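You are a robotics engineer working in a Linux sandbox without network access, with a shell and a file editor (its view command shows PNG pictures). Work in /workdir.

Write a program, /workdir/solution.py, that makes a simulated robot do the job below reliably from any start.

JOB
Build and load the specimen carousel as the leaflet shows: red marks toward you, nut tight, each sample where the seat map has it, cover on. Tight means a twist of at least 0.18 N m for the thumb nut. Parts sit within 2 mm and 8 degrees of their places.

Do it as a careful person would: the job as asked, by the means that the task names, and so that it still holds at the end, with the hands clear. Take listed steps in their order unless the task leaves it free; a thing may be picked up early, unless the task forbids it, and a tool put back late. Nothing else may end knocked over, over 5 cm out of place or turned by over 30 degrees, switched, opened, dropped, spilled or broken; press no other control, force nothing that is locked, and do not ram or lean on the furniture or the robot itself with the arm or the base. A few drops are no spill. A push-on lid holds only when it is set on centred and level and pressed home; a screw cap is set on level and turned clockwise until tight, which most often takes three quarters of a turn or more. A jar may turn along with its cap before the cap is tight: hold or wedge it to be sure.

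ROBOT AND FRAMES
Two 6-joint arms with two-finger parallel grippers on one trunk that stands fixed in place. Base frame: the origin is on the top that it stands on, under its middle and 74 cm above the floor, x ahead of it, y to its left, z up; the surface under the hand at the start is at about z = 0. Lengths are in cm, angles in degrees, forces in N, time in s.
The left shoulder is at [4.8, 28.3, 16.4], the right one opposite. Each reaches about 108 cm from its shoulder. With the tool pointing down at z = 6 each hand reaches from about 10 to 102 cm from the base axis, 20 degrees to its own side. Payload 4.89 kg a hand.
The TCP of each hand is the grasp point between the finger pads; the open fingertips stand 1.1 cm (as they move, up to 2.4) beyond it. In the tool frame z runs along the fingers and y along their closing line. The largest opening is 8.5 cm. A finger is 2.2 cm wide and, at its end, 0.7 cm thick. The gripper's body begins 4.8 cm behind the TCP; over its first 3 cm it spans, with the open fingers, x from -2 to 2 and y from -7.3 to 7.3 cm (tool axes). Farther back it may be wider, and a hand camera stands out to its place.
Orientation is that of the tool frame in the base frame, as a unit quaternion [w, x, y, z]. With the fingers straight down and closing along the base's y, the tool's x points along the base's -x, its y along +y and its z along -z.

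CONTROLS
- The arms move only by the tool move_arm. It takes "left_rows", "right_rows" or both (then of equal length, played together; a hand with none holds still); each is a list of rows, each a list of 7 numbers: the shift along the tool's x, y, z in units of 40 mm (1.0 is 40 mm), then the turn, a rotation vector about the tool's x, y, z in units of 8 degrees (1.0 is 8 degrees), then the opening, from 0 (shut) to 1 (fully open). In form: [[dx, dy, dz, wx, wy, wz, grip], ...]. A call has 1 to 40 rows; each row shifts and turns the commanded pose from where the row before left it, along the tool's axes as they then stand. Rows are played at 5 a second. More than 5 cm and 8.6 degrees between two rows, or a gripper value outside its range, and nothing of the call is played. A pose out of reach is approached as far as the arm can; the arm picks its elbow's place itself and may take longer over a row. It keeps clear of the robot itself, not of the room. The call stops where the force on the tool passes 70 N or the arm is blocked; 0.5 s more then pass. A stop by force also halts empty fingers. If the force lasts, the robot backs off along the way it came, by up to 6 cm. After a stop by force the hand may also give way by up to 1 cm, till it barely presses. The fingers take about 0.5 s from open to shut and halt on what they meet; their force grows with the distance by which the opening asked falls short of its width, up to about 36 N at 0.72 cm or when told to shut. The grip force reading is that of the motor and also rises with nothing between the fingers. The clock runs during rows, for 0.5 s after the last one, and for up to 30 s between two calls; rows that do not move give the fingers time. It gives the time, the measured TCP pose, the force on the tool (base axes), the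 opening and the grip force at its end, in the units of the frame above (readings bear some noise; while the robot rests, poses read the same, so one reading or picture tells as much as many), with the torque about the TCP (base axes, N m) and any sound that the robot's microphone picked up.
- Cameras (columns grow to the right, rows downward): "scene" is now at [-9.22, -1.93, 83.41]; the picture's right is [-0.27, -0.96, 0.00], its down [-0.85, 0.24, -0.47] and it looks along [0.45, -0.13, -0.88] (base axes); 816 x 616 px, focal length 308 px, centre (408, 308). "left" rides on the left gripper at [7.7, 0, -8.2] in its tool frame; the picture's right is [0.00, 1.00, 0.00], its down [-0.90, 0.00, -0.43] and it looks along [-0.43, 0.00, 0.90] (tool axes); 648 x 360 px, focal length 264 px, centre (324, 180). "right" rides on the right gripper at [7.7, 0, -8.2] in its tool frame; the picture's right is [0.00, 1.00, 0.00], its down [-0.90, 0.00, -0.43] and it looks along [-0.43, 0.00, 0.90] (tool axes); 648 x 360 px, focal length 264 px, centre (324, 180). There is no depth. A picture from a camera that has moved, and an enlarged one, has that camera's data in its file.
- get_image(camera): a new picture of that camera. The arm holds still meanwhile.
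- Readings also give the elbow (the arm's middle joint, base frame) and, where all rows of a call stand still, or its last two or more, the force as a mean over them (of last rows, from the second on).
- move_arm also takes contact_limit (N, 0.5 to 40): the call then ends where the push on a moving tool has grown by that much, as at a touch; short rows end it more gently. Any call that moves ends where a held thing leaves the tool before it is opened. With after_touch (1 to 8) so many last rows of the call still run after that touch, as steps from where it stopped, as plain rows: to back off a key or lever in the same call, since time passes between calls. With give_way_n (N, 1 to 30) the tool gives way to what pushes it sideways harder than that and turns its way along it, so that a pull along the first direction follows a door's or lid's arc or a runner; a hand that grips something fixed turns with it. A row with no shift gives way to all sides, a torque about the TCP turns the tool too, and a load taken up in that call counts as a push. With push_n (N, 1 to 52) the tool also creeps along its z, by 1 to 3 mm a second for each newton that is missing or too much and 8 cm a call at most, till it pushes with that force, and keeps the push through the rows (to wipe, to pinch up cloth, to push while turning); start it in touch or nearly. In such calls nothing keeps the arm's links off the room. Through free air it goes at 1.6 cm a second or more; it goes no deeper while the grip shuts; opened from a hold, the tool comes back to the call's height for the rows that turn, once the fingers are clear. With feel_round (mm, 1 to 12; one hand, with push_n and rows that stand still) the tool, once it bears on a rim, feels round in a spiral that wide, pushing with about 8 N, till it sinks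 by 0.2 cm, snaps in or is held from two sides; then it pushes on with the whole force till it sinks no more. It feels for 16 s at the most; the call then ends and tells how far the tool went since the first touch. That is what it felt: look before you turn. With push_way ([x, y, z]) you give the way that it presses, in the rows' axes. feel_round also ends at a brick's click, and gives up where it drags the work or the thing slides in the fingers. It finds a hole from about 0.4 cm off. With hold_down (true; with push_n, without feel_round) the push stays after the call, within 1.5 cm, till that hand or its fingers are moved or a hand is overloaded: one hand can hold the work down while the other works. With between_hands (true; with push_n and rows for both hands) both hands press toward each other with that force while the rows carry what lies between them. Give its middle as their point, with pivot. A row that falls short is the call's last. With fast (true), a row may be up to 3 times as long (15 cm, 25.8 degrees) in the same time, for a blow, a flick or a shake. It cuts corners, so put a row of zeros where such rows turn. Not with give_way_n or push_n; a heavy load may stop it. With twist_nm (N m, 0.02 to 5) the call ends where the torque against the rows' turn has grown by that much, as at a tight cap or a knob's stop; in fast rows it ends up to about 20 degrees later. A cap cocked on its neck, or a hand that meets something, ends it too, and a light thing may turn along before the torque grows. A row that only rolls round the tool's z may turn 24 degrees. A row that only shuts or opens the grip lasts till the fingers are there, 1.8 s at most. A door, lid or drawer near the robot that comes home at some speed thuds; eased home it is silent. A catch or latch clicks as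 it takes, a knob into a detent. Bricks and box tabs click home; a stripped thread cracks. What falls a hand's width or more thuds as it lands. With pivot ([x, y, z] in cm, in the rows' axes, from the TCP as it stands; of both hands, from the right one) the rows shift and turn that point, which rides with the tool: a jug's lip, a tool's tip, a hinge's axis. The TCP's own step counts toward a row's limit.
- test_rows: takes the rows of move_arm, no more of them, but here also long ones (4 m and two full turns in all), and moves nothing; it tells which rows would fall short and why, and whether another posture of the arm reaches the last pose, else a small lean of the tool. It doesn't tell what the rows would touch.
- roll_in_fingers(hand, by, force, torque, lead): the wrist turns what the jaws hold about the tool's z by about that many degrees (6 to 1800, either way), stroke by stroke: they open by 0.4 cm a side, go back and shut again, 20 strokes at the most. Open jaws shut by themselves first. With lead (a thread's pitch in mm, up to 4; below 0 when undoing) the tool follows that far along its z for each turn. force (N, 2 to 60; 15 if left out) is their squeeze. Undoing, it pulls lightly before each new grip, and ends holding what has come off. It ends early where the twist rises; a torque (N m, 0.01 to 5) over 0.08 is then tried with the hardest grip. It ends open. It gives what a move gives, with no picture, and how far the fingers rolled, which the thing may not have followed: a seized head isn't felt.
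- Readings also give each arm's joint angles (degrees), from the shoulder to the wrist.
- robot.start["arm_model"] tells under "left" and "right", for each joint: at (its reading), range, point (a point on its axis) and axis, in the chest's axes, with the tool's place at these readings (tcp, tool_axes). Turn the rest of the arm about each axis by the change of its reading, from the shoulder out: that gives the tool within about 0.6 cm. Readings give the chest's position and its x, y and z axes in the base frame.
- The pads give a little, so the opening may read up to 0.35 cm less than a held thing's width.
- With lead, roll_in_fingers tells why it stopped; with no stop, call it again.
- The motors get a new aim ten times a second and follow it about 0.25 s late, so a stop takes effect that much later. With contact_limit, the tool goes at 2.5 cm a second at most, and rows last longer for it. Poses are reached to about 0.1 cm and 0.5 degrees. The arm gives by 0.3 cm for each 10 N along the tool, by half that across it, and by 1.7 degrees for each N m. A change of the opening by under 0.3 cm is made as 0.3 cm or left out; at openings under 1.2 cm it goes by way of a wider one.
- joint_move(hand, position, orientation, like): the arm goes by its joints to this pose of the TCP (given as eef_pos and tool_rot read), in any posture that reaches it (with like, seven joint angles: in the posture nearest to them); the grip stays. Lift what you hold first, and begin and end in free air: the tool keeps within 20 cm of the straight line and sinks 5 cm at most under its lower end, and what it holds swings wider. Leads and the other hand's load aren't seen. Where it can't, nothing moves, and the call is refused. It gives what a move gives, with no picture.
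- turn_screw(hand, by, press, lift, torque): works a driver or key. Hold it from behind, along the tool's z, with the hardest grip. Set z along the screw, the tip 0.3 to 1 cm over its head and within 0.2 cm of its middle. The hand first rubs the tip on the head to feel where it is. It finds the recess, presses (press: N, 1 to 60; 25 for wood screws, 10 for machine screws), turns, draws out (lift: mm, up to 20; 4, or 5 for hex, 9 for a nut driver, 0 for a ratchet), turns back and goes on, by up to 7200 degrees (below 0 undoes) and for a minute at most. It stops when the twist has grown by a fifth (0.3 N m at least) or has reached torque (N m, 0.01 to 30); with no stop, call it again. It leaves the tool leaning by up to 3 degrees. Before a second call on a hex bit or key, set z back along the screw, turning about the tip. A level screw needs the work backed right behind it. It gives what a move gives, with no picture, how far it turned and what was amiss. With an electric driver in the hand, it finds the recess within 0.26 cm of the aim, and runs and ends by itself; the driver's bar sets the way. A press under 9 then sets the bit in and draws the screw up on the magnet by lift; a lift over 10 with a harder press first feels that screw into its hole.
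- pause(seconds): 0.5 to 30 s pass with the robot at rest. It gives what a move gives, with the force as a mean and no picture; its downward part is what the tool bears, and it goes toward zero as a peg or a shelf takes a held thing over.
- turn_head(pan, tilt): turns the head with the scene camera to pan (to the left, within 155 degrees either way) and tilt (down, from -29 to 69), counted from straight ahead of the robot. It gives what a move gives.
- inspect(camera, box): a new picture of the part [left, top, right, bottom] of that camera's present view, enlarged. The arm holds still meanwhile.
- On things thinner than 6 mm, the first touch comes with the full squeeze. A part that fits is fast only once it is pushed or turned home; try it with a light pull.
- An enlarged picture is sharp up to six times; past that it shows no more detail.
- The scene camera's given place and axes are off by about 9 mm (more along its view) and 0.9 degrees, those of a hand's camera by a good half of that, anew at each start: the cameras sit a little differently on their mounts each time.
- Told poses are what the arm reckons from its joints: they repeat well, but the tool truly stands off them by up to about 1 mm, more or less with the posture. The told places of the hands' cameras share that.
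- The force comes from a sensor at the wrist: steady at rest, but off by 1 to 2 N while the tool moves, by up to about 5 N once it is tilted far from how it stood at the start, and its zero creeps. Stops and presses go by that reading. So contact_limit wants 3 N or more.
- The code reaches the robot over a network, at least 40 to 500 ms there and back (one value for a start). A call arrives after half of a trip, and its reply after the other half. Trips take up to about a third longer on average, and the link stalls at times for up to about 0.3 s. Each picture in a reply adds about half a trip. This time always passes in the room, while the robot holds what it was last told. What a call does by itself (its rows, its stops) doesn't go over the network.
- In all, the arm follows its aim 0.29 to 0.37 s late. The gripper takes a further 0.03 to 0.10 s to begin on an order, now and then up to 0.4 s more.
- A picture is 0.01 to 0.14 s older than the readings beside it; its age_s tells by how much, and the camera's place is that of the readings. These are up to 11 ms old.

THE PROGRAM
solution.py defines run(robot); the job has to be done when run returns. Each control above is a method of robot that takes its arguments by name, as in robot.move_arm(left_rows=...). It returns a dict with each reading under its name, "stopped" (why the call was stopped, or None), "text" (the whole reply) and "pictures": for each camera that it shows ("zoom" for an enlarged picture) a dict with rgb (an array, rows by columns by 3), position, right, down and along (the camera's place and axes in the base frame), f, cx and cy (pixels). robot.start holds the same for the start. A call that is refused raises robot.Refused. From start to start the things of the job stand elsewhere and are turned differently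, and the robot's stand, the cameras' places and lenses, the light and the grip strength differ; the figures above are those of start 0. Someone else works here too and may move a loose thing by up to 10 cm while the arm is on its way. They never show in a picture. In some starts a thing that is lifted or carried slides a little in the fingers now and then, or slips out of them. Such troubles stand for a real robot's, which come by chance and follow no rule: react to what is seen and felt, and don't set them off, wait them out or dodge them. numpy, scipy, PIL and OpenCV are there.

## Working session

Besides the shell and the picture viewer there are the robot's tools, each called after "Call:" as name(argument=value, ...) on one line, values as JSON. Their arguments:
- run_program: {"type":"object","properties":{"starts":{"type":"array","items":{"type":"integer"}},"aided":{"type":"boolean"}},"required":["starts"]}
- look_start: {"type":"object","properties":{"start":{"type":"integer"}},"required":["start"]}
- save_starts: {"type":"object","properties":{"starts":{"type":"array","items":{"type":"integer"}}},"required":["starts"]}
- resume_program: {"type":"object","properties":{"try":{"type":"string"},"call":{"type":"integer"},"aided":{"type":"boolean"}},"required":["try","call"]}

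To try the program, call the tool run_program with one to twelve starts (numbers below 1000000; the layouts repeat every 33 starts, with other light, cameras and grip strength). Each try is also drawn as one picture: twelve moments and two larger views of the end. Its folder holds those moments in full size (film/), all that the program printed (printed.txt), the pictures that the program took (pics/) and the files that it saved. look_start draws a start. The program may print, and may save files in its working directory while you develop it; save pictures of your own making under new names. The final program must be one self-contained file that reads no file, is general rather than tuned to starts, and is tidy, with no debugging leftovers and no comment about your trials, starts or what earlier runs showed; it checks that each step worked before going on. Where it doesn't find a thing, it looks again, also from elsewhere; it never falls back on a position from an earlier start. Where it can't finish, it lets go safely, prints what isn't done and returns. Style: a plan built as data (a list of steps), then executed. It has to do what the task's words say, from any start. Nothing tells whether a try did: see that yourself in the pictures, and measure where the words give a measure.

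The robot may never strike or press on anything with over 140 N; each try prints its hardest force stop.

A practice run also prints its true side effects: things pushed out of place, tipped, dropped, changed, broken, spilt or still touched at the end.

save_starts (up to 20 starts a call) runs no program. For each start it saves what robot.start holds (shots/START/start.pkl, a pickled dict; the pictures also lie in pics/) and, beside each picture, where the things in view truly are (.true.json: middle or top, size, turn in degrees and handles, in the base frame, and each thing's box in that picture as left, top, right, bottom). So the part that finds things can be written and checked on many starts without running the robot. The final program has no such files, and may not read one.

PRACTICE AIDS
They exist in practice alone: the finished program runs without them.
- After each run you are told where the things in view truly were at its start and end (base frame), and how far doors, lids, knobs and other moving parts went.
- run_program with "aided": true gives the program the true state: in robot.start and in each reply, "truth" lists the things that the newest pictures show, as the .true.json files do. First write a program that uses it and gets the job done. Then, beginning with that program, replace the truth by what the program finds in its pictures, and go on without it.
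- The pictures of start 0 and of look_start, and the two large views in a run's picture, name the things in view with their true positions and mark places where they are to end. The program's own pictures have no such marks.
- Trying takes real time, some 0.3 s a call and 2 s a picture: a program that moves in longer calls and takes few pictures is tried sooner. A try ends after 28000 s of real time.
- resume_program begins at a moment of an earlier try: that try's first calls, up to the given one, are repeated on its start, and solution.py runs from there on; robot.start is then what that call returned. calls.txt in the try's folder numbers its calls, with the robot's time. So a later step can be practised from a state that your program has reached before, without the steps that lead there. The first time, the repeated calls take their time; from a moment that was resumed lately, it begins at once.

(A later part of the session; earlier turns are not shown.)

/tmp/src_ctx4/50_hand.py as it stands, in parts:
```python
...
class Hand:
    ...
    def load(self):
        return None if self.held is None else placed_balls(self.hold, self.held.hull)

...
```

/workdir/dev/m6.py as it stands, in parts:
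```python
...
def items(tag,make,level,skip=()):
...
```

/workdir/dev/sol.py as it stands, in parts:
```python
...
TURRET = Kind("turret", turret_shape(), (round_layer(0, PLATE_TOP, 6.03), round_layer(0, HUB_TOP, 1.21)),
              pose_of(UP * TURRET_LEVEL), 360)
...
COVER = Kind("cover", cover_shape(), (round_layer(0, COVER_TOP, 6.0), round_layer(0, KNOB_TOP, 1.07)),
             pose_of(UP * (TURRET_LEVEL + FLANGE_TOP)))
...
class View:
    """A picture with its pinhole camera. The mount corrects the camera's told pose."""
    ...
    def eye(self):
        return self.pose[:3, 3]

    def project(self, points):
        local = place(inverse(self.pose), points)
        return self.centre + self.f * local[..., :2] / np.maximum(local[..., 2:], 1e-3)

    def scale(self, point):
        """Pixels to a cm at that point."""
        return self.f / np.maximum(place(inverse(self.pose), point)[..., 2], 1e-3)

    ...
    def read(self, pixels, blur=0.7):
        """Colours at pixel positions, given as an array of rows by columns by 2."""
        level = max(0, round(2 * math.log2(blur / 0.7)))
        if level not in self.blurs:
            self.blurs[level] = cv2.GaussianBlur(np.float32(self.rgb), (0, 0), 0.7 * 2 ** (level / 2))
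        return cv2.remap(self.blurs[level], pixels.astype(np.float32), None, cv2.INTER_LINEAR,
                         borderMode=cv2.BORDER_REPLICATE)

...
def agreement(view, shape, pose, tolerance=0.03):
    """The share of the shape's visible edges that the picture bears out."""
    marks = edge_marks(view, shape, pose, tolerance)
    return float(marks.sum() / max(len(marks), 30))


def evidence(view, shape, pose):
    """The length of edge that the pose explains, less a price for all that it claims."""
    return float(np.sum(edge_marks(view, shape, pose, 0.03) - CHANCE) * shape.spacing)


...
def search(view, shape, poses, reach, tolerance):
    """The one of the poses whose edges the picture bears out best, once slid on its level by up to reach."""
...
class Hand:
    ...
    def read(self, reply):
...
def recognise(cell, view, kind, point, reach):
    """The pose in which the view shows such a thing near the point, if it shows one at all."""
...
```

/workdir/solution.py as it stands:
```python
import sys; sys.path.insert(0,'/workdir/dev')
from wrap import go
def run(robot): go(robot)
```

```bash
cd /workdir; cat src/65_plan_view.py; cat dev/wrap.py dev/aid.py dev/odd.py dev/sub.py dev/build.py
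```

```text
# ---------------------------------------------------------------- the table from above

def grid(middle, half, step, z=0.0):
    """Level cells round the middle, as an array of rows by columns by 3."""
    x, y = (at + step * np.arange(-int(far / step), int(far / step) + 1) for at, far in zip(middle, half))
    return np.dstack([*np.meshgrid(x, y, indexing="ij"), np.full((len(x), len(y)), z)])


def work_area(stand, step):
    """The cells of the table that the parts may lie on."""
    return grid(place(stand, [3, 2.5, 0]), (30, 54), step)


def table_colour(view, stand):
    colours, seen = view.plan_view(grid(place(stand, [0, 0, 0]), (18, 40), 2))
    return np.median(colours[seen], axis=0) if seen.any() else np.full(3, 128.0)


def contrast(colours, ground):
    """How the colours differ from the ground in tint and in brightness."""
    ratio = np.log((colours + 8.0) / (ground + 8.0))
    shade = ratio.mean(-1)
    return ratio - shade[..., None], shade


def paper(colours, table):
    """How much the colours look like paper. Black says nothing, since it may be print or a finger."""
    tint, shade = contrast(colours, table)
    return np.where(shade < -1.1, np.nan, np.minimum((tint[..., 2] - tint[..., 0]) / 0.2, (shade + 0.7) / 0.3))


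def blue(colours, _):
    return 3 * (colours[..., 2] - colours[..., 0]) / (colours[..., 2] + colours[..., 0] + 40)


def match_pattern(sights, cells, measure, inside, outside, yaws):
    """The pose among the cells at which the measure holds at the inside points and not at the outside ones.

    The sights are pairs of a view and the table's colour in it."""
    step = cells[1, 0, 0] - cells[0, 0, 0]
    rows, columns = cells.shape[:2]
    spare = int(np.linalg.norm(outside[:, :2], axis=1).max() / step) + 2
    wider = grid(cells.mean((0, 1)), (np.array([rows, columns]) // 2 + spare + 0.5) * step, step)
    fields = {}
    for z in {*inside[:, 2], *outside[:, 2]}:
        least = np.full(wider.shape[:2], np.nan)
        for view, table in sights:
            colours, seen = view.plan_view(wider + UP * z)
            least[seen] = np.fmin(least, measure(colours, table))[seen]
        fields[z] = cv2.GaussianBlur(np.nan_to_num(np.clip(least, 0, 1), nan=0.5), (0, 0), 0.8)
    scores = np.zeros((len(yaws), rows, columns))
    for score, yaw in zip(scores, yaws):
        for points, sign in ((inside, 1), (outside, -1)):
            for (row, column), z in zip(np.rint(points @ turn(UP, yaw)[:2].T / step).astype(int) + spare, points[:, 2]):
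                score += fields[z][row:row + rows, column:column + columns] * (sign / len(points))
    index, row, column = np.unravel_index(scores.argmax(), scores.shape)
    return upright(cells[row, column], yaws[index])


def frame_points(half, z):
    """Points along the sides of a rectangle."""
    corners = rectangle(*half)
    flat = np.vstack([np.linspace(a, b, 11)[1:-1] for a, b in zip(corners, np.roll(corners, -1, 0))])
    return np.c_[flat, np.full(len(flat), z)]


def find_plate(views, cells):
    """Where the stand's blue plate lies."""
    inside, outside = (frame_points(np.add(STAND_HALF, rim), STAND_PLATE) for rim in (-1, 1))
    return match_pattern([(view, None) for view in views], cells, blue, inside, outside, np.arange(0, 180, 5))


def find_boards(views, stand):
    """The leaflet and, to its left, the seat map, which stand behind the stand and face it."""
    sights = [(view, table_colour(view, stand)) for view in views]
    return {board: match_pattern(sights, grid(place(stand, [29, left, 0]), (10, 18), 0.5), paper, board.rim(0.8),
                                 np.vstack([board.rim(-0.8), board.rim(-2.5)]), yaw_of(stand) + np.arange(-24, 25, 2))
            for board, left in zip(BOARDS, (-13, 28))}


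PLAN_STEP = 0.2
SMALL_THING = Shape(0.1).ring(0.8, 1.7).ring(1.0, 1.7).ring(1.25, 1.7)


class Plan:
    """A view laid flat over the table, without the edges of the things already known."""

    def __init__(self, view, cells):
        self.view, self.cells, self.fields = view, cells, {}
        self.fresh = np.ones(view.rgb.shape[:2], np.uint8)

    def erase(self, shape, pose):
        radius = max(2, round(0.35 * float(self.view.scale(pose[:3, 3]))))
        for pixel in np.rint(self.view.project(self.view.visible_edges(shape, pose)[0])).astype(int):
            cv2.circle(self.fresh, pixel.tolist(), radius, 0, -1)
        self.fields = {}

    def field(self, z):
        if z not in self.fields:
            colours, seen = self.view.plan_view(self.cells + UP * z)
            fresh = cv2.remap(self.fresh, np.float32(self.view.project(self.cells + UP * z)), None, cv2.INTER_NEAREST)
            self.fields[z] = edge_field(colours, 1.0, cv2.erode(np.uint8(seen), np.ones((5, 5))) & fresh)
        return self.fields[z]

    def spots(self, shape, period, floor, count):
        """Where the shape's level edges are borne out best: pairs of a score and the shape's middle."""
        flat = np.abs(shape.tangents[:, 2]) < 0.1
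        points, tangents = shape.points[flat], shape.tangents[flat]
        levels = np.round(points[:, 2] * 2.5) / 2.5
        half = int(np.linalg.norm(points[:, :2], axis=1).max() / PLAN_STEP) + 1
        fields = {z: np.pad(self.field(z + floor), [(half, half)] * 2 + [(0, 0)]) for z in set(levels)
                  if np.mean(levels == z) > 0.1}
        scores = 0
        for yaw in np.arange(0, period or 1, 4):
            to_plan = turn(UP, yaw)[1::-1].T
            scores = np.maximum(scores, sum(
                correlate(field, points[levels == z] @ to_plan / PLAN_STEP, tangents[levels == z] @ to_plan, half)
                for z, field in fields.items()) / len(points))
        found = []
        for _ in range(count):
            _, score, _, at = cv2.minMaxLoc(scores)
            found.append((score, self.cells[at[::-1]] + UP * floor + shape.middle))
            cv2.circle(scores, at, half, 0, -1)
        return found
"""runs the built program with logging hooks"""
import sys; sys.path.insert(0,'/workdir/dev')
from aid import *
import sol,traceback
def go(robot,setup=None):
    S=dict(n=0,t=0,calls=0,cell=None)
    LOG=open('log.txt','w')
    def log(*a): print(f"[{S['t']:.0f}]",*a,file=LOG,flush=True)
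    sol.print=lambda m: (log('##',m),m.startswith('Done') or print(f"[{S['t']:.0f}]",m.replace('Setback: ','')[:90]))
    def sv(view,tag,**extra): S['n']+=1; nm=f"v{S['n']:03d}_{tag.replace(' ','')[:12]}"; savev(view,nm,extra=dict(extra,side=S.get('side'),t=S['t'],truth=S.get('truth'))); return nm
    f_ins=robot.inspect
    def ins(**k):
        r=f_ins(**k); S['truth']=T=r.get('truth')
        for t in (T.get('things') if isinstance(T,dict) else T) or ():
            if t['name']=='thumb nut' and t['centre'][2]>8 and t['yaw']!=S.get('ny'): S['ny']=t['yaw']; log('TRUE nut',t['yaw'],t['centre'],[u['yaw'] for u in (T.get('things') if isinstance(T,dict) else T) if 'turret' in u['name']])
        return r
    robot.inspect=ins
    def rd(r,h,reply):
        S['t']=reply.get('time_s',S['t'])
        S['reply']=reply
        if h.stopped and 'changed by as much' not in h.stopped[:400]: log('STOP',h.side,h.stopped[:170],'w',h.width)
        for k,v in reply.items():
            if 'sound' in k and v: log('SOUND',v)
    hook(sol.Hand,'read',rd)
    def cv(r,cell,hand,kind,pose,border): S['view']=r; S['cell']=cell; S['side']=hand.side
    hook(sol,'close_view',cv)
    def rel(kind,a,b):
        o=inverse(b)@spun_like(a,b,kind.period); return f"d {(a[:3,3]-b[:3,3]).round(2)} r {turn_vector(o[:3,:3]).round(1)}"
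    def ms(r,cell,hand,kind,guess,lean=0):
        nm=sv(S['view'],'m'+kind.name,kind=kind.name,guess=guess,pose=r)
        log('measure',nm,'NONE' if r is None else rel(kind,r,guess)+f" ag {agreement(S['view'],kind.shape,r):.2f}")
    hook(sol,'measure',ms)
    f_hold=sol.measure_hold
    def mh(cell,hand):
        g=hand.pose@hand.hold; k=hand.held
        try: f_hold(cell,hand)
        finally:
            p=hand.pose@hand.hold; nm=sv(S['view'],'h'+k.name,kind=k.name,guess=g,pose=p,tool=hand.pose); o=inverse(hand.pose)
            log('hold',nm,'tool-frame',rel(k,o@p,o@g),f"ag {agreement(S['view'],k.shape,p):.2f} w {hand.width}")
    sol.measure_hold=mh
    f_ex=sol.examine
    def ex(cell,hand,kind):
        g=cell.where[kind]; S['f']=None; f_ex(cell,hand,kind); p=cell.where.get(kind); nm=sv(S['view'],'e'+kind.name,kind=kind.name,guess=g,pose=p); f=S['f']
        log('examine',nm,'GONE' if p is None else rel(kind,p,g)+f" ag {agreement(S['view'],kind.shape,p):.2f} tilt {tilt_of(p):.0f}",'' if f is None else ' '.join(f'{k.name[:4]}:{m:.1f}' for k,m in sorted(f.misfits.items(),key=lambda e:e[1])[:2]))
    sol.examine=ex
    def fd(r,f,cell,view,point,reach):
        S['f']=f
        if reach>1: sv(view,'z',point=point,middle=f.middle,clarity=f.clarity,misfits={k.name:m for k,m in f.misfits.items()},poses={k.name:m for k,m in f.poses.items()})
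    hook(sol.Finding,'__init__',fd)
    hook(sol.Plan,'__init__',lambda r,p,view,cells: sv(view,'w'))
    f_pick=sol.pick
    def pk(cell,m):
        S['cell']=cell; p=cell.where[m.kind]
        log('MOVE',m.kind.name,m.hand.side,m.kind.middle(p).round(1),f"tilt {tilt_of(p):.0f} pitch {m.grip.pitch:.0f} cost {m.grip.cost:.1f} ->",m.place.onto.name if m.place.onto else m.place.pose[:3,3].round(0)); return f_pick(cell,m)
    sol.pick=pk
    hook(sol,'lower',lambda r,hand,tool,force: log(f'lower {r:.2f} xy',(hand.pose[:2,3]-tool[:2,3]).round(2),'F',hand.force))
    f_press=sol.Hand.press
    def pr(h,force,**o): a=h.pose; f_press(h,force,**o); log('PRESS',force,o,(h.pose[:3,3]-a[:3,3]).round(2),h.force)
    sol.Hand.press=pr
    f_exp=sol.explore
    def exl(cell,around,spread):
        wanted=cell.missing(); S['cell']=cell; log('explore',[k.name for k in wanted][:3],np.round(around,1)); f_exp(cell,around,spread)
        log('found',[(k.name,k.middle(cell.where[k]).round(1).tolist(),round(tilt_of(cell.where[k]))) for k in wanted if len(wanted)<4 or tilt_of(cell.where[k])>5])
    sol.explore=exl
    hook(sol.Cell,'__init__',lambda r,c,robot: S.update(cell=c))
    def tr(self,*a):
        Exception.__init__(self,*a)
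        if S['cell']: dump_state(S['cell'],f"st_{S['t']:.0f}.pkl")
    sol.Trouble.__init__=tr
    t0=time.process_time()
    try: (setup or sol.run)(robot)
    except Exception: print('CRASH',traceback.format_exc())
    if S['cell']: pickle.dump({getattr(k,'name',None) or ('leaflet' if k is LEAFLET else 'seat map'):p for k,p in S['cell'].where.items()},open('where.pkl','wb'))
    print('END cpu %.0f t %.0f'%(time.process_time()-t0,S['t']))
"""helpers for aided experiments (run inside the sim)"""
import sys; sys.path.insert(0,'/workdir/dev')
from sol import *
import json,pickle,time
np.set_printoptions(suppress=True,precision=3,linewidth=170)
NAMES={'stage':SHUTTLE,'height':SLEEVE,'stub':TURRET,'thumb':NUT,'dust':COVER,'beam':SAMPLES[0],**{k.name:k for k in SAMPLES[1:]}}
def kind_of(t):
    return RACK if 'stor' in t['name'] else NAMES.get(t['name'].split()[0])
def truth_poses(things):
    out={}
    for t in things:
        k=kind_of(t)
        if k: out[k]=upright([*t['centre'][:2],t['foot_top_z'][0]],t['yaw']+90)
    return out
def savev(view,name,items=(),extra=None):
    im=view.rgb.astype(np.uint8)[...,::-1].copy(); cv2.imwrite(name+'.png',im)
    pickle.dump(dict(cast=view.cast,told=view.told,mount=view.mount,f=view.f,centre=view.centre,convex=[(b.normals,b.offsets,b.ball) for b in view.blockers],balls=view.balls,extra=extra),open(name+'.pkl','wb'))
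    if items:
        for shape,pose in items:
            P,T=view.visible_edges(shape,pose)
            for u in view.project(P): cv2.circle(im,tuple(int(round(a*16)) for a in u),12,(0,255,0),-1,cv2.LINE_AA,4)
        cv2.imwrite(name+'_o.png',im)
class _Old(pickle.Unpickler):
    def find_class(s,m,n):
        return type('S',(),{}) if n=='Shape' else super().find_class(m,n)
def loadv(name):
    name=name[:-4] if name[-4:] in('.png','.pkl') else name
    d=_Old(open(name+'.pkl','rb')).load()
    v=View(dict(rgb=cv2.imread(name+'.png')[...,::-1].copy(),right=d['told'][:3,0],down=d['told'][:3,1],along=d['told'][:3,2],position=d['told'][:3,3],f=d['f'],cx=d['centre'][0]+.5,cy=d['centre'][1]+.5))
    v.mount=d['mount']; v.cast=d.get('cast',np.ones(3))
    if 'convex' in d: v.blockers=[Convex(*b) for b in d['convex']]; v.balls=d['balls']
    else: v.blockers=[Convex(p[:,:3],p[:,3],np.array([0,0,0,15.])).placed(pose,.05) for sh,pose in d['blockers'] for p in sh.planes]
    v.extra=d['extra']; return v
def show(p): return f"{p[:3,3]} yaw {yaw_of(p):.1f} tilt {tilt_of(p):.1f}"

def hook(owner,name,after):
    """calls after(result,*args) after each call of owner.name"""
    f=getattr(owner,name)
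    def g(*a,**k):
        r=f(*a,**k); after(r,*a,**k); return r
    setattr(owner,name,g)

ALLK={k.name:k for k in (STAND,RACK,*PARTS)}; ALLK.update({'leaflet':LEAFLET,'seat map':SEAT_MAP}); KNAME={k:n for n,k in ALLK.items()}
def dump_state(c,name):
    hands=[{k:(KNAME.get(v) if k=='held' else {**v,'rgb':v['rgb']*0} if k=='lens' else v) for k,v in vars(h).items() if k!='robot'} for h in c.hands]
    import gzip
    pickle.dump(dict(hands=hands,where={KNAME[k]:p for k,p in c.where.items()},mounted=[KNAME[k] for k in c.mounted],last_seen={KNAME[k]:p for k,p in c.last_seen.items()},
        misfits={KNAME[k]:{KNAME[a]:b for a,b in m.items()} for k,m in c.misfits.items()},setbacks=c.setbacks,unknown=[(u.pose,u.half,u.radius) for u in c.unknown]),gzip.open(name,'wb'))
def load_state(name):
    import gzip
    from fake import Fake
    d=pickle.load(gzip.open(name,'rb')); R=Fake(0); Fake.get_image=lambda s,camera:{'pictures':{camera:next(v for k,v in s.start['pictures'].items() if k!='scene')}}
    c=Cell(R)
    for h,v in zip(c.hands,d['hands']): vars(h).update(v); h.held=ALLK.get(h.held); R.st.update({h.side+'_eef_pos':h.pose[:3,3],h.side+'_tool_rot':np.roll(Rotation.from_matrix(h.pose[:3,:3]).as_quat(),1),h.side+'_width':h.width,h.side+'_joint angles':np.insert(h.joints,2,0)})
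    c.where={ALLK[k]:p for k,p in d['where'].items()}; c.mounted=[ALLK[k] for k in d['mounted']]; c.last_seen={ALLK[k]:p for k,p in d['last_seen'].items()}
    c.misfits={ALLK[k]:{ALLK[a]:b for a,b in m.items()} for k,m in d['misfits'].items()}; c.setbacks=d['setbacks']; c.unknown=[Solid(*u) for u in d['unknown']]
    return c
"""odd.py RUN.. : the unusual lines of the logs"""
import sys,glob,re
for a in sys.argv[1:]:
  for d in sorted(glob.glob(f'/workdir/runs/{a}*')):
    print('==',d.split('/')[-1]); L=open(d+'/log.txt').read().replace('\n  ',' ').splitlines(); last=None; n=0
    for l in L:
        odd=False; ag=re.search(r'ag (\S+)',l); dd=re.search(r' d \[(.*?)\] r \[(.*?)\]',l)
        if ' MOVE ' in l: key=l.split()[2:4]; odd=key==last and False; last=key; mv=l
        if any(w in l for w in ('GONE','NONE','feel_round','SOUND','Setback','Not done')) or ('found' in l and '[]' not in l): odd=True
        if 'STOP' in l and 'torque asked' not in l and 'sank' not in l: odd=True
        if ag and float(ag[1])<(.5 if any(w in l for w in('cover','turret')) else .58): odd=True
        if dd:
            D=[abs(float(x)) for x in dd[1].split()]; R=[abs(float(x)) for x in dd[2].split()]
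            if 'examine' in l: odd|=max(D)>.45
            elif 'hold' in l: odd|=max(D)>.25 or max(R)>6
            elif re.search(r'_m(turret|stand|rack|shuttle)',l): odd|=max(D)>.3 or max(R)>3
            else: odd|=max(D)>.14 or max(R)>4.5
        if ' lower ' in l: h=float(l.split()[2]); odd|=h>.2 and 'nut' not in mv or h>.9
        if odd:
            n+=1
            if n<22: print(re.sub(r' +',' ',l).replace('tool-frame ','')[:150])
    if n>=22: print('...',n)
def sub(f,a,b):
    f=f if '/' in f else __import__('glob').glob(f'/workdir/src/{f}*')[0]
    s=open(f).read(); assert s.count(a)==1,(f,a,s.count(a)); open(f,'w').write(s.replace(a,b))
import glob,sys
def source(): return '\n\n'.join(open(f).read().rstrip()+'\n' for f in sorted(glob.glob('/workdir/src/*.py')))
if __name__=='__main__':
    s=source(); open('/workdir/dev/sol.py','w').write(s)
    if len(sys.argv)>1: open('/workdir/solution.py','w').write(s)
```

```bash
cd /workdir; python3 dev/build.py; ls runs | tail -15; d=$(ls -d runs/033*53*); ls $d | head -80 | tr '\n' ' '; ls $d/pics | wc -l; head -30 $d/log.txt | cut -c1-200; sed -n 1,240p src/30_view.py | grep -n "^def \|^class \|    def " 
```

```text
030_start34
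030_start40
031_start34
032_start35
032_start36
032_start37
032_start39
032_start43
032_start44
033_start47
033_start49
033_start53
033_start55
033_start56
033_start76
calls.txt film film.png log.txt pics printed.txt solution.py st_209.pkl st_291.pkl st_463.pkl st_689.pkl st_759.pkl st_771.pkl st_801.pkl st_824.pkl st_850.pkl st_886.pkl st_920.pkl v001_w.pkl v001_w.png v002_z.pkl v002_z.png v003_z.pkl v003_z.png v004_z.pkl v004_z.png v005_z.pkl v005_z.png v006_z.pkl v006_z.png v007_z.pkl v007_z.png v008_z.pkl v008_z.png v009_z.pkl v009_z.png v010_w.pkl v010_w.png v011_z.pkl v011_z.png v012_z.pkl v012_z.png v013_z.pkl v013_z.png v014_w.pkl v014_w.png v015_z.pkl v015_z.png v016_z.pkl v016_z.png v017_z.pkl v017_z.png v018_z.pkl v018_z.png v019_z.pkl v019_z.png v020_w.pkl v020_w.png v021_z.pkl v021_z.png v022_z.pkl v022_z.png v023_w.pkl v023_w.png v024_z.pkl v024_z.png v025_z.pkl v025_z.png v026_w.pkl v026_w.png v027_z.pkl v027_z.png v028_w.pkl v028_w.png v029_z.pkl v029_z.png v030_z.pkl v030_z.png v031_w.pkl v031_w.png 378
[46] ## Done: find the stand
[46] explore ['rack', 'shuttle', 'sleeve'] [20.4 -4.5  0. ]
[209] ## Setback: no camera can be brought to look there
[209] explore ['sleeve', 'turret', 'thumb nut'] [20.4 -4.5  0. ]
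[291] ## Setback: no camera can be brought to look there
[291] explore ['sleeve', 'turret', 'thumb nut'] [20.4 -4.5  0. ]
[463] ## Setback: no camera can be brought to look there
[463] explore ['sleeve', 'thumb nut', 'beam current cup'] [20.4 -4.5  0. ]
[530] found [('garnet', [4.5, 8.2, 0.9], 42), ('alumina', [32.2, -19.4, 0.9], 40)]
[530] ## Done: find the parts
[530] MOVE beam current cup right [10.9 -0.6  1. ] tilt 0 pitch -12 cost 1.2 -> rack
[544] examine v112_ebeamcurrent d [ 0.04 -0.19 -0.  ] r [-0. -0. -0.] ag 0.92 tilt 0 beam:0.1 alum:2.3
[555] hold v113_hbeamcurrent tool-frame d [0.34 0.05 0.46] r [10.4  7.3 -0. ] ag 0.88 w 1.48
[555] measure v114_mrack d [ 0.26 -0.03 -0.02] r [-0.  -0.  -0.7] ag 0.91
[561] lower 0.07 xy [ 0.05 -0.01] F [ 0.3 -0.5  1.2]
[564] measure v115_mbeamcurrent d [0.04 0.03 0.08] r [ 1.1  0.5 -0. ] ag 0.88
[564] ## Done: clear the stand
[564] MOVE shuttle left [ 17.4 -23.5   2.8] tilt 0 pitch 0 cost 0.0 -> stand
[597] examine v116_eshuttle d [-0.05  0.04 -0.  ] r [ 0.   0.  -0.2] ag 0.88 tilt 0 
[607] hold v117_hshuttle tool-frame d [0.01 0.04 0.03] r [-0.  -0.1  0. ] ag 0.93 w 5.4
[607] measure v118_mstand d [-0.01  0.03 -0.01] r [-0.  0.  0.] ag 0.81
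[613] lower 0.05 xy [ 0.04 -0.03] F [-0.1 -0.6 -1.4]
[616] measure v119_mshuttle d [-0.01 -0.01  0.07] r [-0.1  0.3 -0.1] ag 0.92
[616] ## Done: put the shuttle on the dowels
[616] MOVE sleeve left [6.4 8.2 0.6] tilt 0 pitch -33 cost 2.4 -> [  5. -14.   0.]
[619] examine v120_esleeve d [0.05 0.09 0.  ] r [ 0.  0. -0.] ag 0.82 tilt 0 slee:0.4 sulp:7.2
[635] lower 0.01 xy [ 0.   -0.02] F [-0.6 -0.5  2.5]
[637] MOVE sleeve left [  5.4 -14.    0.6] tilt 0 pitch -12 cost 0.9 -> shuttle
[640] examine v121_esleeve d [-0.    0.05 -0.01] r [ 0.2  0.1 -0. ] ag 0.84 tilt 0 slee:0.5 sulp:6.2
[652] hold v122_hsleeve tool-frame d [-0.01  0.04 -0.01] r [0.  0.1 0. ] ag 0.94 w 2.17
6:class View:
9:    def __init__(self, picture):
20:    def behind(self, blockers):
27:    def pose(self):
31:    def eye(self):
34:    def project(self, points):
38:    def scale(self, point):
42:    def on_level(self, pixels, z):
47:    def shows(self, points, margin=2.0):
64:    def resolves(self, points):
69:    def read(self, pixels, blur=0.7):
77:    def colours(self, points, blur=0.7):
80:    def plan_view(self, cells):
84:    def visible_edges(self, shape, pose):
90:    def match(self, points, tangents, reach):
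111:    def slopes(self, points, normals):
118:def edge_terms(view, shape, pose, reach):
130:def edge_marks(view, shape, pose, tolerance):
140:def agreement(view, shape, pose, tolerance=0.03):
146:def evidence(view, shape, pose):
151:def edge_field(colours, spread, wanted=True):
163:def correlate(field, offsets, directions, half):
172:def search(view, shape, poses, reach, tolerance):
196:def fit(view, shape, pose, reach, shift=(1, 1, 0.001), swing=(0.01, 0.01, 30), finest=0.02):
213:def spot_stand(view, guess):
222:def calibrate(sights, stand):
229:    def unpack(x):
232:    def misses(x):
```

```bash
cd /workdir; sed -n 60,200p src/30_view.py
```

```text
        balls = self.balls[near[len(self.blockers):]]
        clear[clear] = np.all(segment_gaps(balls[:, :3], eye, points[clear]) > balls[:, 3:], 0)
        return clear

    def resolves(self, points):
        """Which points show from near and steeply enough to make out small things."""
        steep = unit(self.eye - points)[:, 2]
        return self.shows(points, 12) & (steep > 0.65) & (self.scale(points) * np.sqrt(np.abs(steep)) > 5)

    def read(self, pixels, blur=0.7):
        """Colours at pixel positions, given as an array of rows by columns by 2."""
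        level = max(0, round(2 * math.log2(blur / 0.7)))
        if level not in self.blurs:
            self.blurs[level] = cv2.GaussianBlur(np.float32(self.rgb), (0, 0), 0.7 * 2 ** (level / 2))
        return cv2.remap(self.blurs[level], pixels.astype(np.float32), None, cv2.INTER_LINEAR,
                         borderMode=cv2.BORDER_REPLICATE)

    def colours(self, points, blur=0.7):
        return self.read(self.project(points)[None], blur)[0]

    def plan_view(self, cells):
        """The colours of a grid's cells, and which of them show."""
        return self.read(self.project(cells)), self.shows(cells.reshape(-1, 3)).reshape(cells.shape[:2])

    def visible_edges(self, shape, pose):
        points, tangents = shape.edges(place(inverse(pose), self.eye))
        points, tangents = place(pose, points), tangents @ pose[:3, :3].T
        seen = self.shows(points)
        return points[seen], tangents[seen]

    def match(self, points, tangents, reach):
        """For each edge point: its normal in the picture, the way to the nearest clear edge, and that edge's strength."""
        pixels = self.project(points)
        along = unit(self.project(points + 0.01 * tangents) - pixels)
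        normals = along[:, ::-1] * [1, -1]
        step = max(0.5, reach / 10)
        offsets = np.arange(-12, 13) * step
        across = pixels[:, None] + normals[:, None] * offsets[:, None]
        profile = sum(self.read(across + along[:, None] * side * max(1.0, step), 0.8 * step)
                      for side in (-1.5, 0, 1.5)) / 3
        profile = profile * 8 / np.sqrt(profile.mean(1, keepdims=True) + 4)
        slope = np.linalg.norm(profile[:, 2:] - profile[:, :-2], axis=2) / min(2 * step, 2.0)
        before, here, after = slope[:, :-2], slope[:, 1:-1], slope[:, 2:]
        merit = np.where((here >= before) & (here > after), np.sqrt(here), 0)
        merit = merit * np.exp(-0.5 * (offsets[2:-2] / (0.6 * reach)) ** 2)
        rows, best = np.arange(len(points)), merit.argmax(1)
        before, here, after = before[rows, best], here[rows, best], after[rows, best]
        fraction = np.clip(0.5 * (before - after) / np.minimum(before - 2 * here + after, -1e-6), -1, 1)
        strength = np.where(merit[rows, best] > 0, here ** 2 / (here ** 2 + 16), 0)
        return normals, offsets[2:-2][best] + fraction * step, strength

    def slopes(self, points, normals):
        """How far each edge point moves along its normal in the picture for a shift of the point."""
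        local = place(inverse(self.pose), points)
        inward = -np.sum(normals * local[:, :2], 1) / local[:, 2]
        return (np.c_[normals, inward] * (self.f / local[:, 2:])) @ self.pose[:3, :3].T


def edge_terms(view, shape, pose, reach):
    """Weighted least-squares rows that pull the shape's edges onto the picture's."""
    points, tangents = view.visible_edges(shape, pose)
    if len(points) < 5:
        return np.zeros((0, 3)), np.zeros((0, 3)), np.zeros(0)
    pixels = max(2.0, reach * view.scale(pose[:3, 3]))
    normals, offsets, strength = view.match(points, tangents, pixels)
    spread = pixels / 2.5
    weights = np.sqrt(strength) / (1 + (offsets / (1.3 * spread)) ** 2) / spread
    return points, view.slopes(points, normals) * weights[:, None], offsets * weights


def edge_marks(view, shape, pose, tolerance):
    """For each visible edge point, how well the picture bears it out: from 0 to 1."""
    points, tangents = view.visible_edges(shape, pose)
    if len(points) < 5:
        return np.zeros(0)
    pixels = max(1.0, tolerance * view.scale(pose[:3, 3]))
    _, offsets, strength = view.match(points, tangents, 2.5 * pixels)
    return strength * np.exp(-0.5 * (offsets / pixels) ** 2)


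def agreement(view, shape, pose, tolerance=0.03):
    """The share of the shape's visible edges that the picture bears out."""
    marks = edge_marks(view, shape, pose, tolerance)
    return float(marks.sum() / max(len(marks), 30))


def evidence(view, shape, pose):
    """The length of edge that the pose explains, less a price for all that it claims."""
    return float(np.sum(edge_marks(view, shape, pose, 0.03) - CHANCE) * shape.spacing)


def edge_field(colours, spread, wanted=True):
    """The edges in a picture, spread over so many pixels: strength times the cosine and sine of twice the direction."""
    shades = 16 * np.sqrt(colours + 4)
    across, down = (cv2.Sobel(shades, -1, *order, scale=1 / 8) for order in ((1, 0), (0, 1)))
    field = np.sum((across + 1j * down) ** 2, 2)
    power, way = np.abs(field), np.exp(0.5j * np.angle(field))
    pixels, step = np.dstack(np.indices(power.shape)[::-1]), np.dstack([way.real, way.imag])
    beside = [cv2.remap(power, np.float32(pixels + side * step), None, cv2.INTER_LINEAR) for side in (-1, 1)]
    field *= wanted * (power >= np.maximum(*beside)) / (power + 16)
    return cv2.GaussianBlur(np.float32(np.dstack([field.real, field.imag]) * 2.5 * spread), (0, 0), spread)


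def correlate(field, offsets, directions, half):
    """For each place at least half a stencil inside the field: how many of the edge points round it lie on edges."""
    columns, rows = np.clip(np.rint(offsets) + half, 0, 2 * half).astype(int).T
    doubled = (unit(directions) @ [1j, -1]) ** 2
    stencil = np.zeros((2 * half + 1, 2 * half + 1, 2), np.float32)
    np.add.at(stencil, (rows, columns), np.c_[doubled.real, doubled.imag])
    return cv2.matchTemplate(field, stencil, cv2.TM_CCORR)


def search(view, shape, poses, reach, tolerance):
    """The one of the poses whose edges the picture bears out best, once slid on its level by up to reach."""
    middle = np.mean([place(pose, shape.middle) for pose in poses], 0)
    centre, stride = view.project(middle), max(1.0, tolerance * view.scale(middle) / 1.2)
    scale = view.scale(middle) / stride
    half = int(1.3 * scale * np.linalg.norm(shape.points - shape.middle, axis=1).max()) + 2
    slack = int(reach * scale) + 1
    window = np.dstack(np.indices([2 * (half + slack) + 1] * 2)[::-1]) - half - slack
    field = edge_field(view.read(centre + window * stride, 0.6 * stride), 1.2)
    best, found = -np.inf, poses[0]
    for pose in poses:
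        points, tangents = view.visible_edges(shape, pose)
        if len(points) < 5:
            continue
        pixels = view.project(points)
        scores = correlate(field, (pixels - centre) / stride, view.project(points + 0.01 * tangents) - pixels, half)
        _, score, _, at = cv2.minMaxLoc(scores - CHANCE * len(points))
        if score > best:
            anchor = points.mean(0)
            moved = view.on_level(view.project(anchor) + np.subtract(at, slack) * stride, anchor[2])
            best, found = score, shifted(pose, moved - anchor)
    return found


def fit(view, shape, pose, reach, shift=(1, 1, 0.001), swing=(0.01, 0.01, 30), finest=0.02):
    """Moves the pose till the shape's edges lie on the picture's.

    shift and swing say how far the first pose may be off, along and about the base's axes."""
    stiffness = 1 / np.r_[shift, np.radians(swing)] ** 2
```

```bash
cd /workdir/runs; grep -h -B3 -A4 "slipped" 0[23]*/log.txt 2>/dev/null | grep -E "MOVE|slipped|explore|found|STOP" | cut -c1-170 | head -60
```

```text
[182] MOVE azurite left [34.6 -3.7  1. ] tilt 0 pitch 0 cost 0.0 -> rack
[203] STOP left stopped in row 4 (left hand): the held thing left the tool; the commanded pose is now the measured one w 0.0
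[203] ## the azurite slipped out of the fingers; trying again
[205] explore ['azurite'] [34.1 -2.4  9.3]
[208] found [('azurite', [35.6, -0.9, 1.1], 107)]
[208] MOVE shuttle left [ 29.2 -17.9   2.8] tilt 0 pitch 0 cost 0.0 -> stand
[775] MOVE rhodonite right [93.9 -6.9  1. ] tilt 0 pitch -24 cost 2.0 -> rack
[792] STOP right stopped in row 4 (right hand): the held thing left the tool; the commanded pose is now the measured one w 0.0
[792] ## Setback: the rhodonite slipped out of the fingers
[794] explore ['rhodonite'] [93.6 -7.3  4.7]
[797] found [('rhodonite', [93.8, -6.9, 1.0], 2)]
[797] MOVE rhodonite right [93.8 -6.9  1. ] tilt 2 pitch -24 cost 2.0 -> rack
[272] MOVE sleeve right [ 36.3 -23.6   0.6] tilt 0 pitch 0 cost 0.0 -> shuttle
[291] STOP right stopped in row 4 (right hand): the held thing left the tool; the commanded pose is now the measured one w 0.0
[291] ## Setback: the sleeve slipped out of the fingers
[293] explore ['sleeve'] [ 36.2 -23.6  13.2]
[296] found [('sleeve', [27.7, -22.2, 0.6], 0)]
[296] MOVE sleeve left [ 27.7 -22.2   0.6] tilt 0 pitch 0 cost 0.0 -> shuttle
[894] MOVE azurite right [11.  15.1  1. ] tilt 0 pitch 0 cost 0.0 -> turret
[911] STOP right stopped in row 4 (right hand): the held thing left the tool; the commanded pose is now the measured one w 0.0
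[911] ## Setback: the azurite slipped out of the fingers
[913] explore ['azurite'] [11.1 15.2  4.6]
[917] found [('azurite', [11.0, 15.2, 1.0], 0)]
[917] MOVE azurite right [11.  15.2  1. ] tilt 0 pitch 0 cost 0.0 -> turret
[974] MOVE carnelian right [ 38.5 -38.    1.1] tilt 112 pitch 79 cost 0.3 -> [ 39. -37.   0.]
[1002] STOP right stopped in row 16 (right hand): the held thing left the tool; the commanded pose is now the measured one w 0.0
[1002] ## Setback: the carnelian slipped out of the fingers
[1003] explore ['carnelian'] [ 38.  -36.6   8.1]
[1007] found [('carnelian', [33.2, -39.7, 1.1], 110)]
[1007] MOVE carnelian right [ 33.2 -39.7   1.1] tilt 110 pitch 86 cost 0.4 -> [ 35. -37.   0.]
[1032] STOP right stopped in row 18 (right hand): the held thing left the tool; the commanded pose is now the measured one w 0.0
[1032] ## Setback: the carnelian slipped out of the fingers
[1034] explore ['carnelian'] [ 34.5 -36.4   4.5]
[1060] found [('carnelian', [35.8, -33.0, 1.1], 111)]
[1060] MOVE carnelian right [ 35.8 -33.    1.1] tilt 111 pitch 70 cost 0.3 -> [ 37. -33.   0.]
```

```bash
cd /workdir/runs; grep -l "left the tool" */calls.txt */printed.txt */log.txt 2>/dev/null | tr '\n' ' '; echo; for f in $(grep -l "left the tool" 0[01]*/printed.txt 02*/printed.txt); do echo == $f; grep -B2 -A2 "left the tool" $f | cut -c1-200 | head -14; done; ls -d */ | wc -l
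```

```text
015_start0/printed.txt 016_start0/printed.txt 026_start9/printed.txt 028_start9/log.txt 032_start36/log.txt 033_start55/log.txt 
== 015_start0/printed.txt
heard: thud
stops so far: 2, the hardest at 70 N
stopped in row 6 (left hand): the held thing left the tool; the commanded pose is now the measured one
[27.44, -38.95, 17.3] 0.0 29.0 dict_keys(['stopped', 'text', 'time_s', 'left_eef_pos', 'left_tool_rot', 'left_wrist_force', 'left_ft_torque', 'left_width', 'left_finger_force', 'left_joint angles', 'l
== 016_start0/printed.txt
   t4 [ 27.201 -39.815   8.1  ] yaw 79.0 tilt 0.0 dz -0.00 ag 0.56 intool [ 0.106 -0.001  3.32 ] tilt 0.3
    [ 27.28 -39.89  11.42] F [-0.1 -0.5 -2.7] w 2.44 
stopped in row 2 (left hand): the held thing left the tool; the commanded pose is now the measured one
== 026_start9/printed.txt
  [248] MOVE shuttle right [ 29.3 -17.9   2.8] tilt 0 pitch 0 cost 0.0 -> stand
  [254] examine v035_eshuttle d [0.03 0.11 0.  ] r [ 0.   0.  -0.1] ag 0.84 tilt 0 
  [266] STOP right stopped in row 7 (right hand): the held thing left the tool; the commanded pose is now the measured one w 0.0
the shuttle slipped out of the fingers; trying again
  [267] explore ['shuttle'] [ 28.7 -16.3   8.3]
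83
```

```bash
cd /workdir/dev; export OMP_NUM_THREADS=1 OPENBLAS_NUM_THREADS=1; cat > /tmp/t1.py <<'E'
import sys; sys.path.insert(0,'/workdir/dev')
from aid import *
import glob,re
for d in sorted(glob.glob('/workdir/runs/03[23]*')):
    L=open(d+'/log.txt').read()
    pos={}
    for k,n in ((TURRET,'turret'),(COVER,'cover')):
        m=re.search(r'MOVE '+n+r' \w+ \[(.*?)\]',L)
        if m: pos[k]=np.array([float(x) for x in m[1].split()])
    ws=sorted(glob.glob(d+'/v*.pkl')); mounts={}
    for w in ws:
        e=pickle.load(open(w,'rb'))
        mounts[tuple(e['told'][:3,3].round(0))]=e
    for j in sorted(glob.glob(d+'/pics/*.json'))[:90]:
        c=json.load(open(j))
        if 'zoom' not in j: continue
        key=tuple(np.round(c['position'],0))
        if key not in mounts: continue
        c['rgb']=cv2.imread(j[:-5]+'.png')[...,::-1].copy()
        try: v=View(c)
        except Exception as ex: print(c.keys()); raise
        v.mount=mounts[key]['mount']
        for k,p in pos.items():
            px=v.project(p)
            if np.linalg.norm(px-v.size/2)<90 and v.scale(p)*6<200 and v.eye[2]>20:
                out=[]
                for o in (TURRET,COVER):
                    s=p-v.eye; q=recognise(None,v,o,v.eye+s*(o.height/2-v.eye[2])/s[2],1.5)
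                    out.append(f'{o.name} ag {agreement(v,o.shape,q):.2f} ev {evidence(v,o.shape,q):.1f}')
                print(d[-11:],j[-14:],'true',k.name,out,f'dist {np.linalg.norm(p-v.eye):.0f}')
E
python3 /tmp/t1.py
```

```text
032_start35 /044_zoom.json true cover ['turret ag 0.17 ev -37.9', 'cover ag 0.53 ev 19.7'] dist 38
032_start35 /046_zoom.json true turret ['turret ag 0.79 ev 61.2', 'cover ag 0.18 ev -33.1'] dist 48
032_start36 /047_zoom.json true cover ['turret ag 0.23 ev -28.5', 'cover ag 0.53 ev 20.2'] dist 39
032_start37 /073_zoom.json true turret ['turret ag 0.67 ev 45.5', 'cover ag 0.25 ev -24.3'] dist 34
032_start37 /075_zoom.json true turret ['turret ag 0.67 ev 44.3', 'cover ag 0.23 ev -26.3'] dist 34
032_start37 /095_zoom.json true cover ['turret ag 0.16 ev -30.4', 'cover ag 0.53 ev 15.6'] dist 31
032_start37 /171_zoom.json true cover ['turret ag 0.15 ev -38.5', 'cover ag 0.18 ev -33.3'] dist 24
032_start39 /050_zoom.json true cover ['turret ag 0.15 ev -42.2', 'cover ag 0.43 ev 4.2'] dist 39
032_start39 /083_zoom.json true turret ['turret ag 0.74 ev 56.9', 'cover ag 0.25 ev -22.1'] dist 34
032_start44 /047_zoom.json true cover ['turret ag 0.21 ev -31.4', 'cover ag 0.48 ev 12.6'] dist 37
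032_start44 /048_zoom.json true turret ['turret ag 0.76 ev 60.3', 'cover ag 0.18 ev -34.2'] dist 38
033_start47 /046_zoom.json true turret ['turret ag 0.73 ev 52.7', 'cover ag 0.25 ev -23.0'] dist 40
033_start49 /065_zoom.json true turret ['turret ag 0.77 ev 57.5', 'cover ag 0.35 ev -7.7'] dist 33
033_start49 /066_zoom.json true turret ['turret ag 0.77 ev 57.0', 'cover ag 0.35 ev -7.9'] dist 33
033_start49 /074_zoom.json true cover ['turret ag 0.22 ev -29.4', 'cover ag 0.57 ev 27.7'] dist 34
033_start53 /065_zoom.json true cover ['turret ag 0.71 ev 52.3', 'cover ag 0.29 ev -16.9'] dist 34
033_start53 /176_zoom.json true cover ['turret ag 0.82 ev 63.8', 'cover ag 0.21 ev -29.5'] dist 51
033_start55 /057_zoom.json true cover ['turret ag 0.21 ev -30.9', 'cover ag 0.54 ev 22.3'] dist 39
033_start56 /044_zoom.json true cover ['turret ag 0.17 ev -37.2', 'cover ag 0.43 ev 4.9'] dist 40
033_start56 /045_zoom.json true turret ['turret ag 0.56 ev 24.8', 'cover ag 0.20 ev -31.5'] dist 52
033_start76 /047_zoom.json true cover ['turret ag 0.21 ev -31.7', 'cover ag 0.51 ev 16.8'] dist 39
033_start76 /078_zoom.json true turret ['turret ag 0.80 ev 66.6', 'cover ag 0.31 ev -14.2'] dist 34
```

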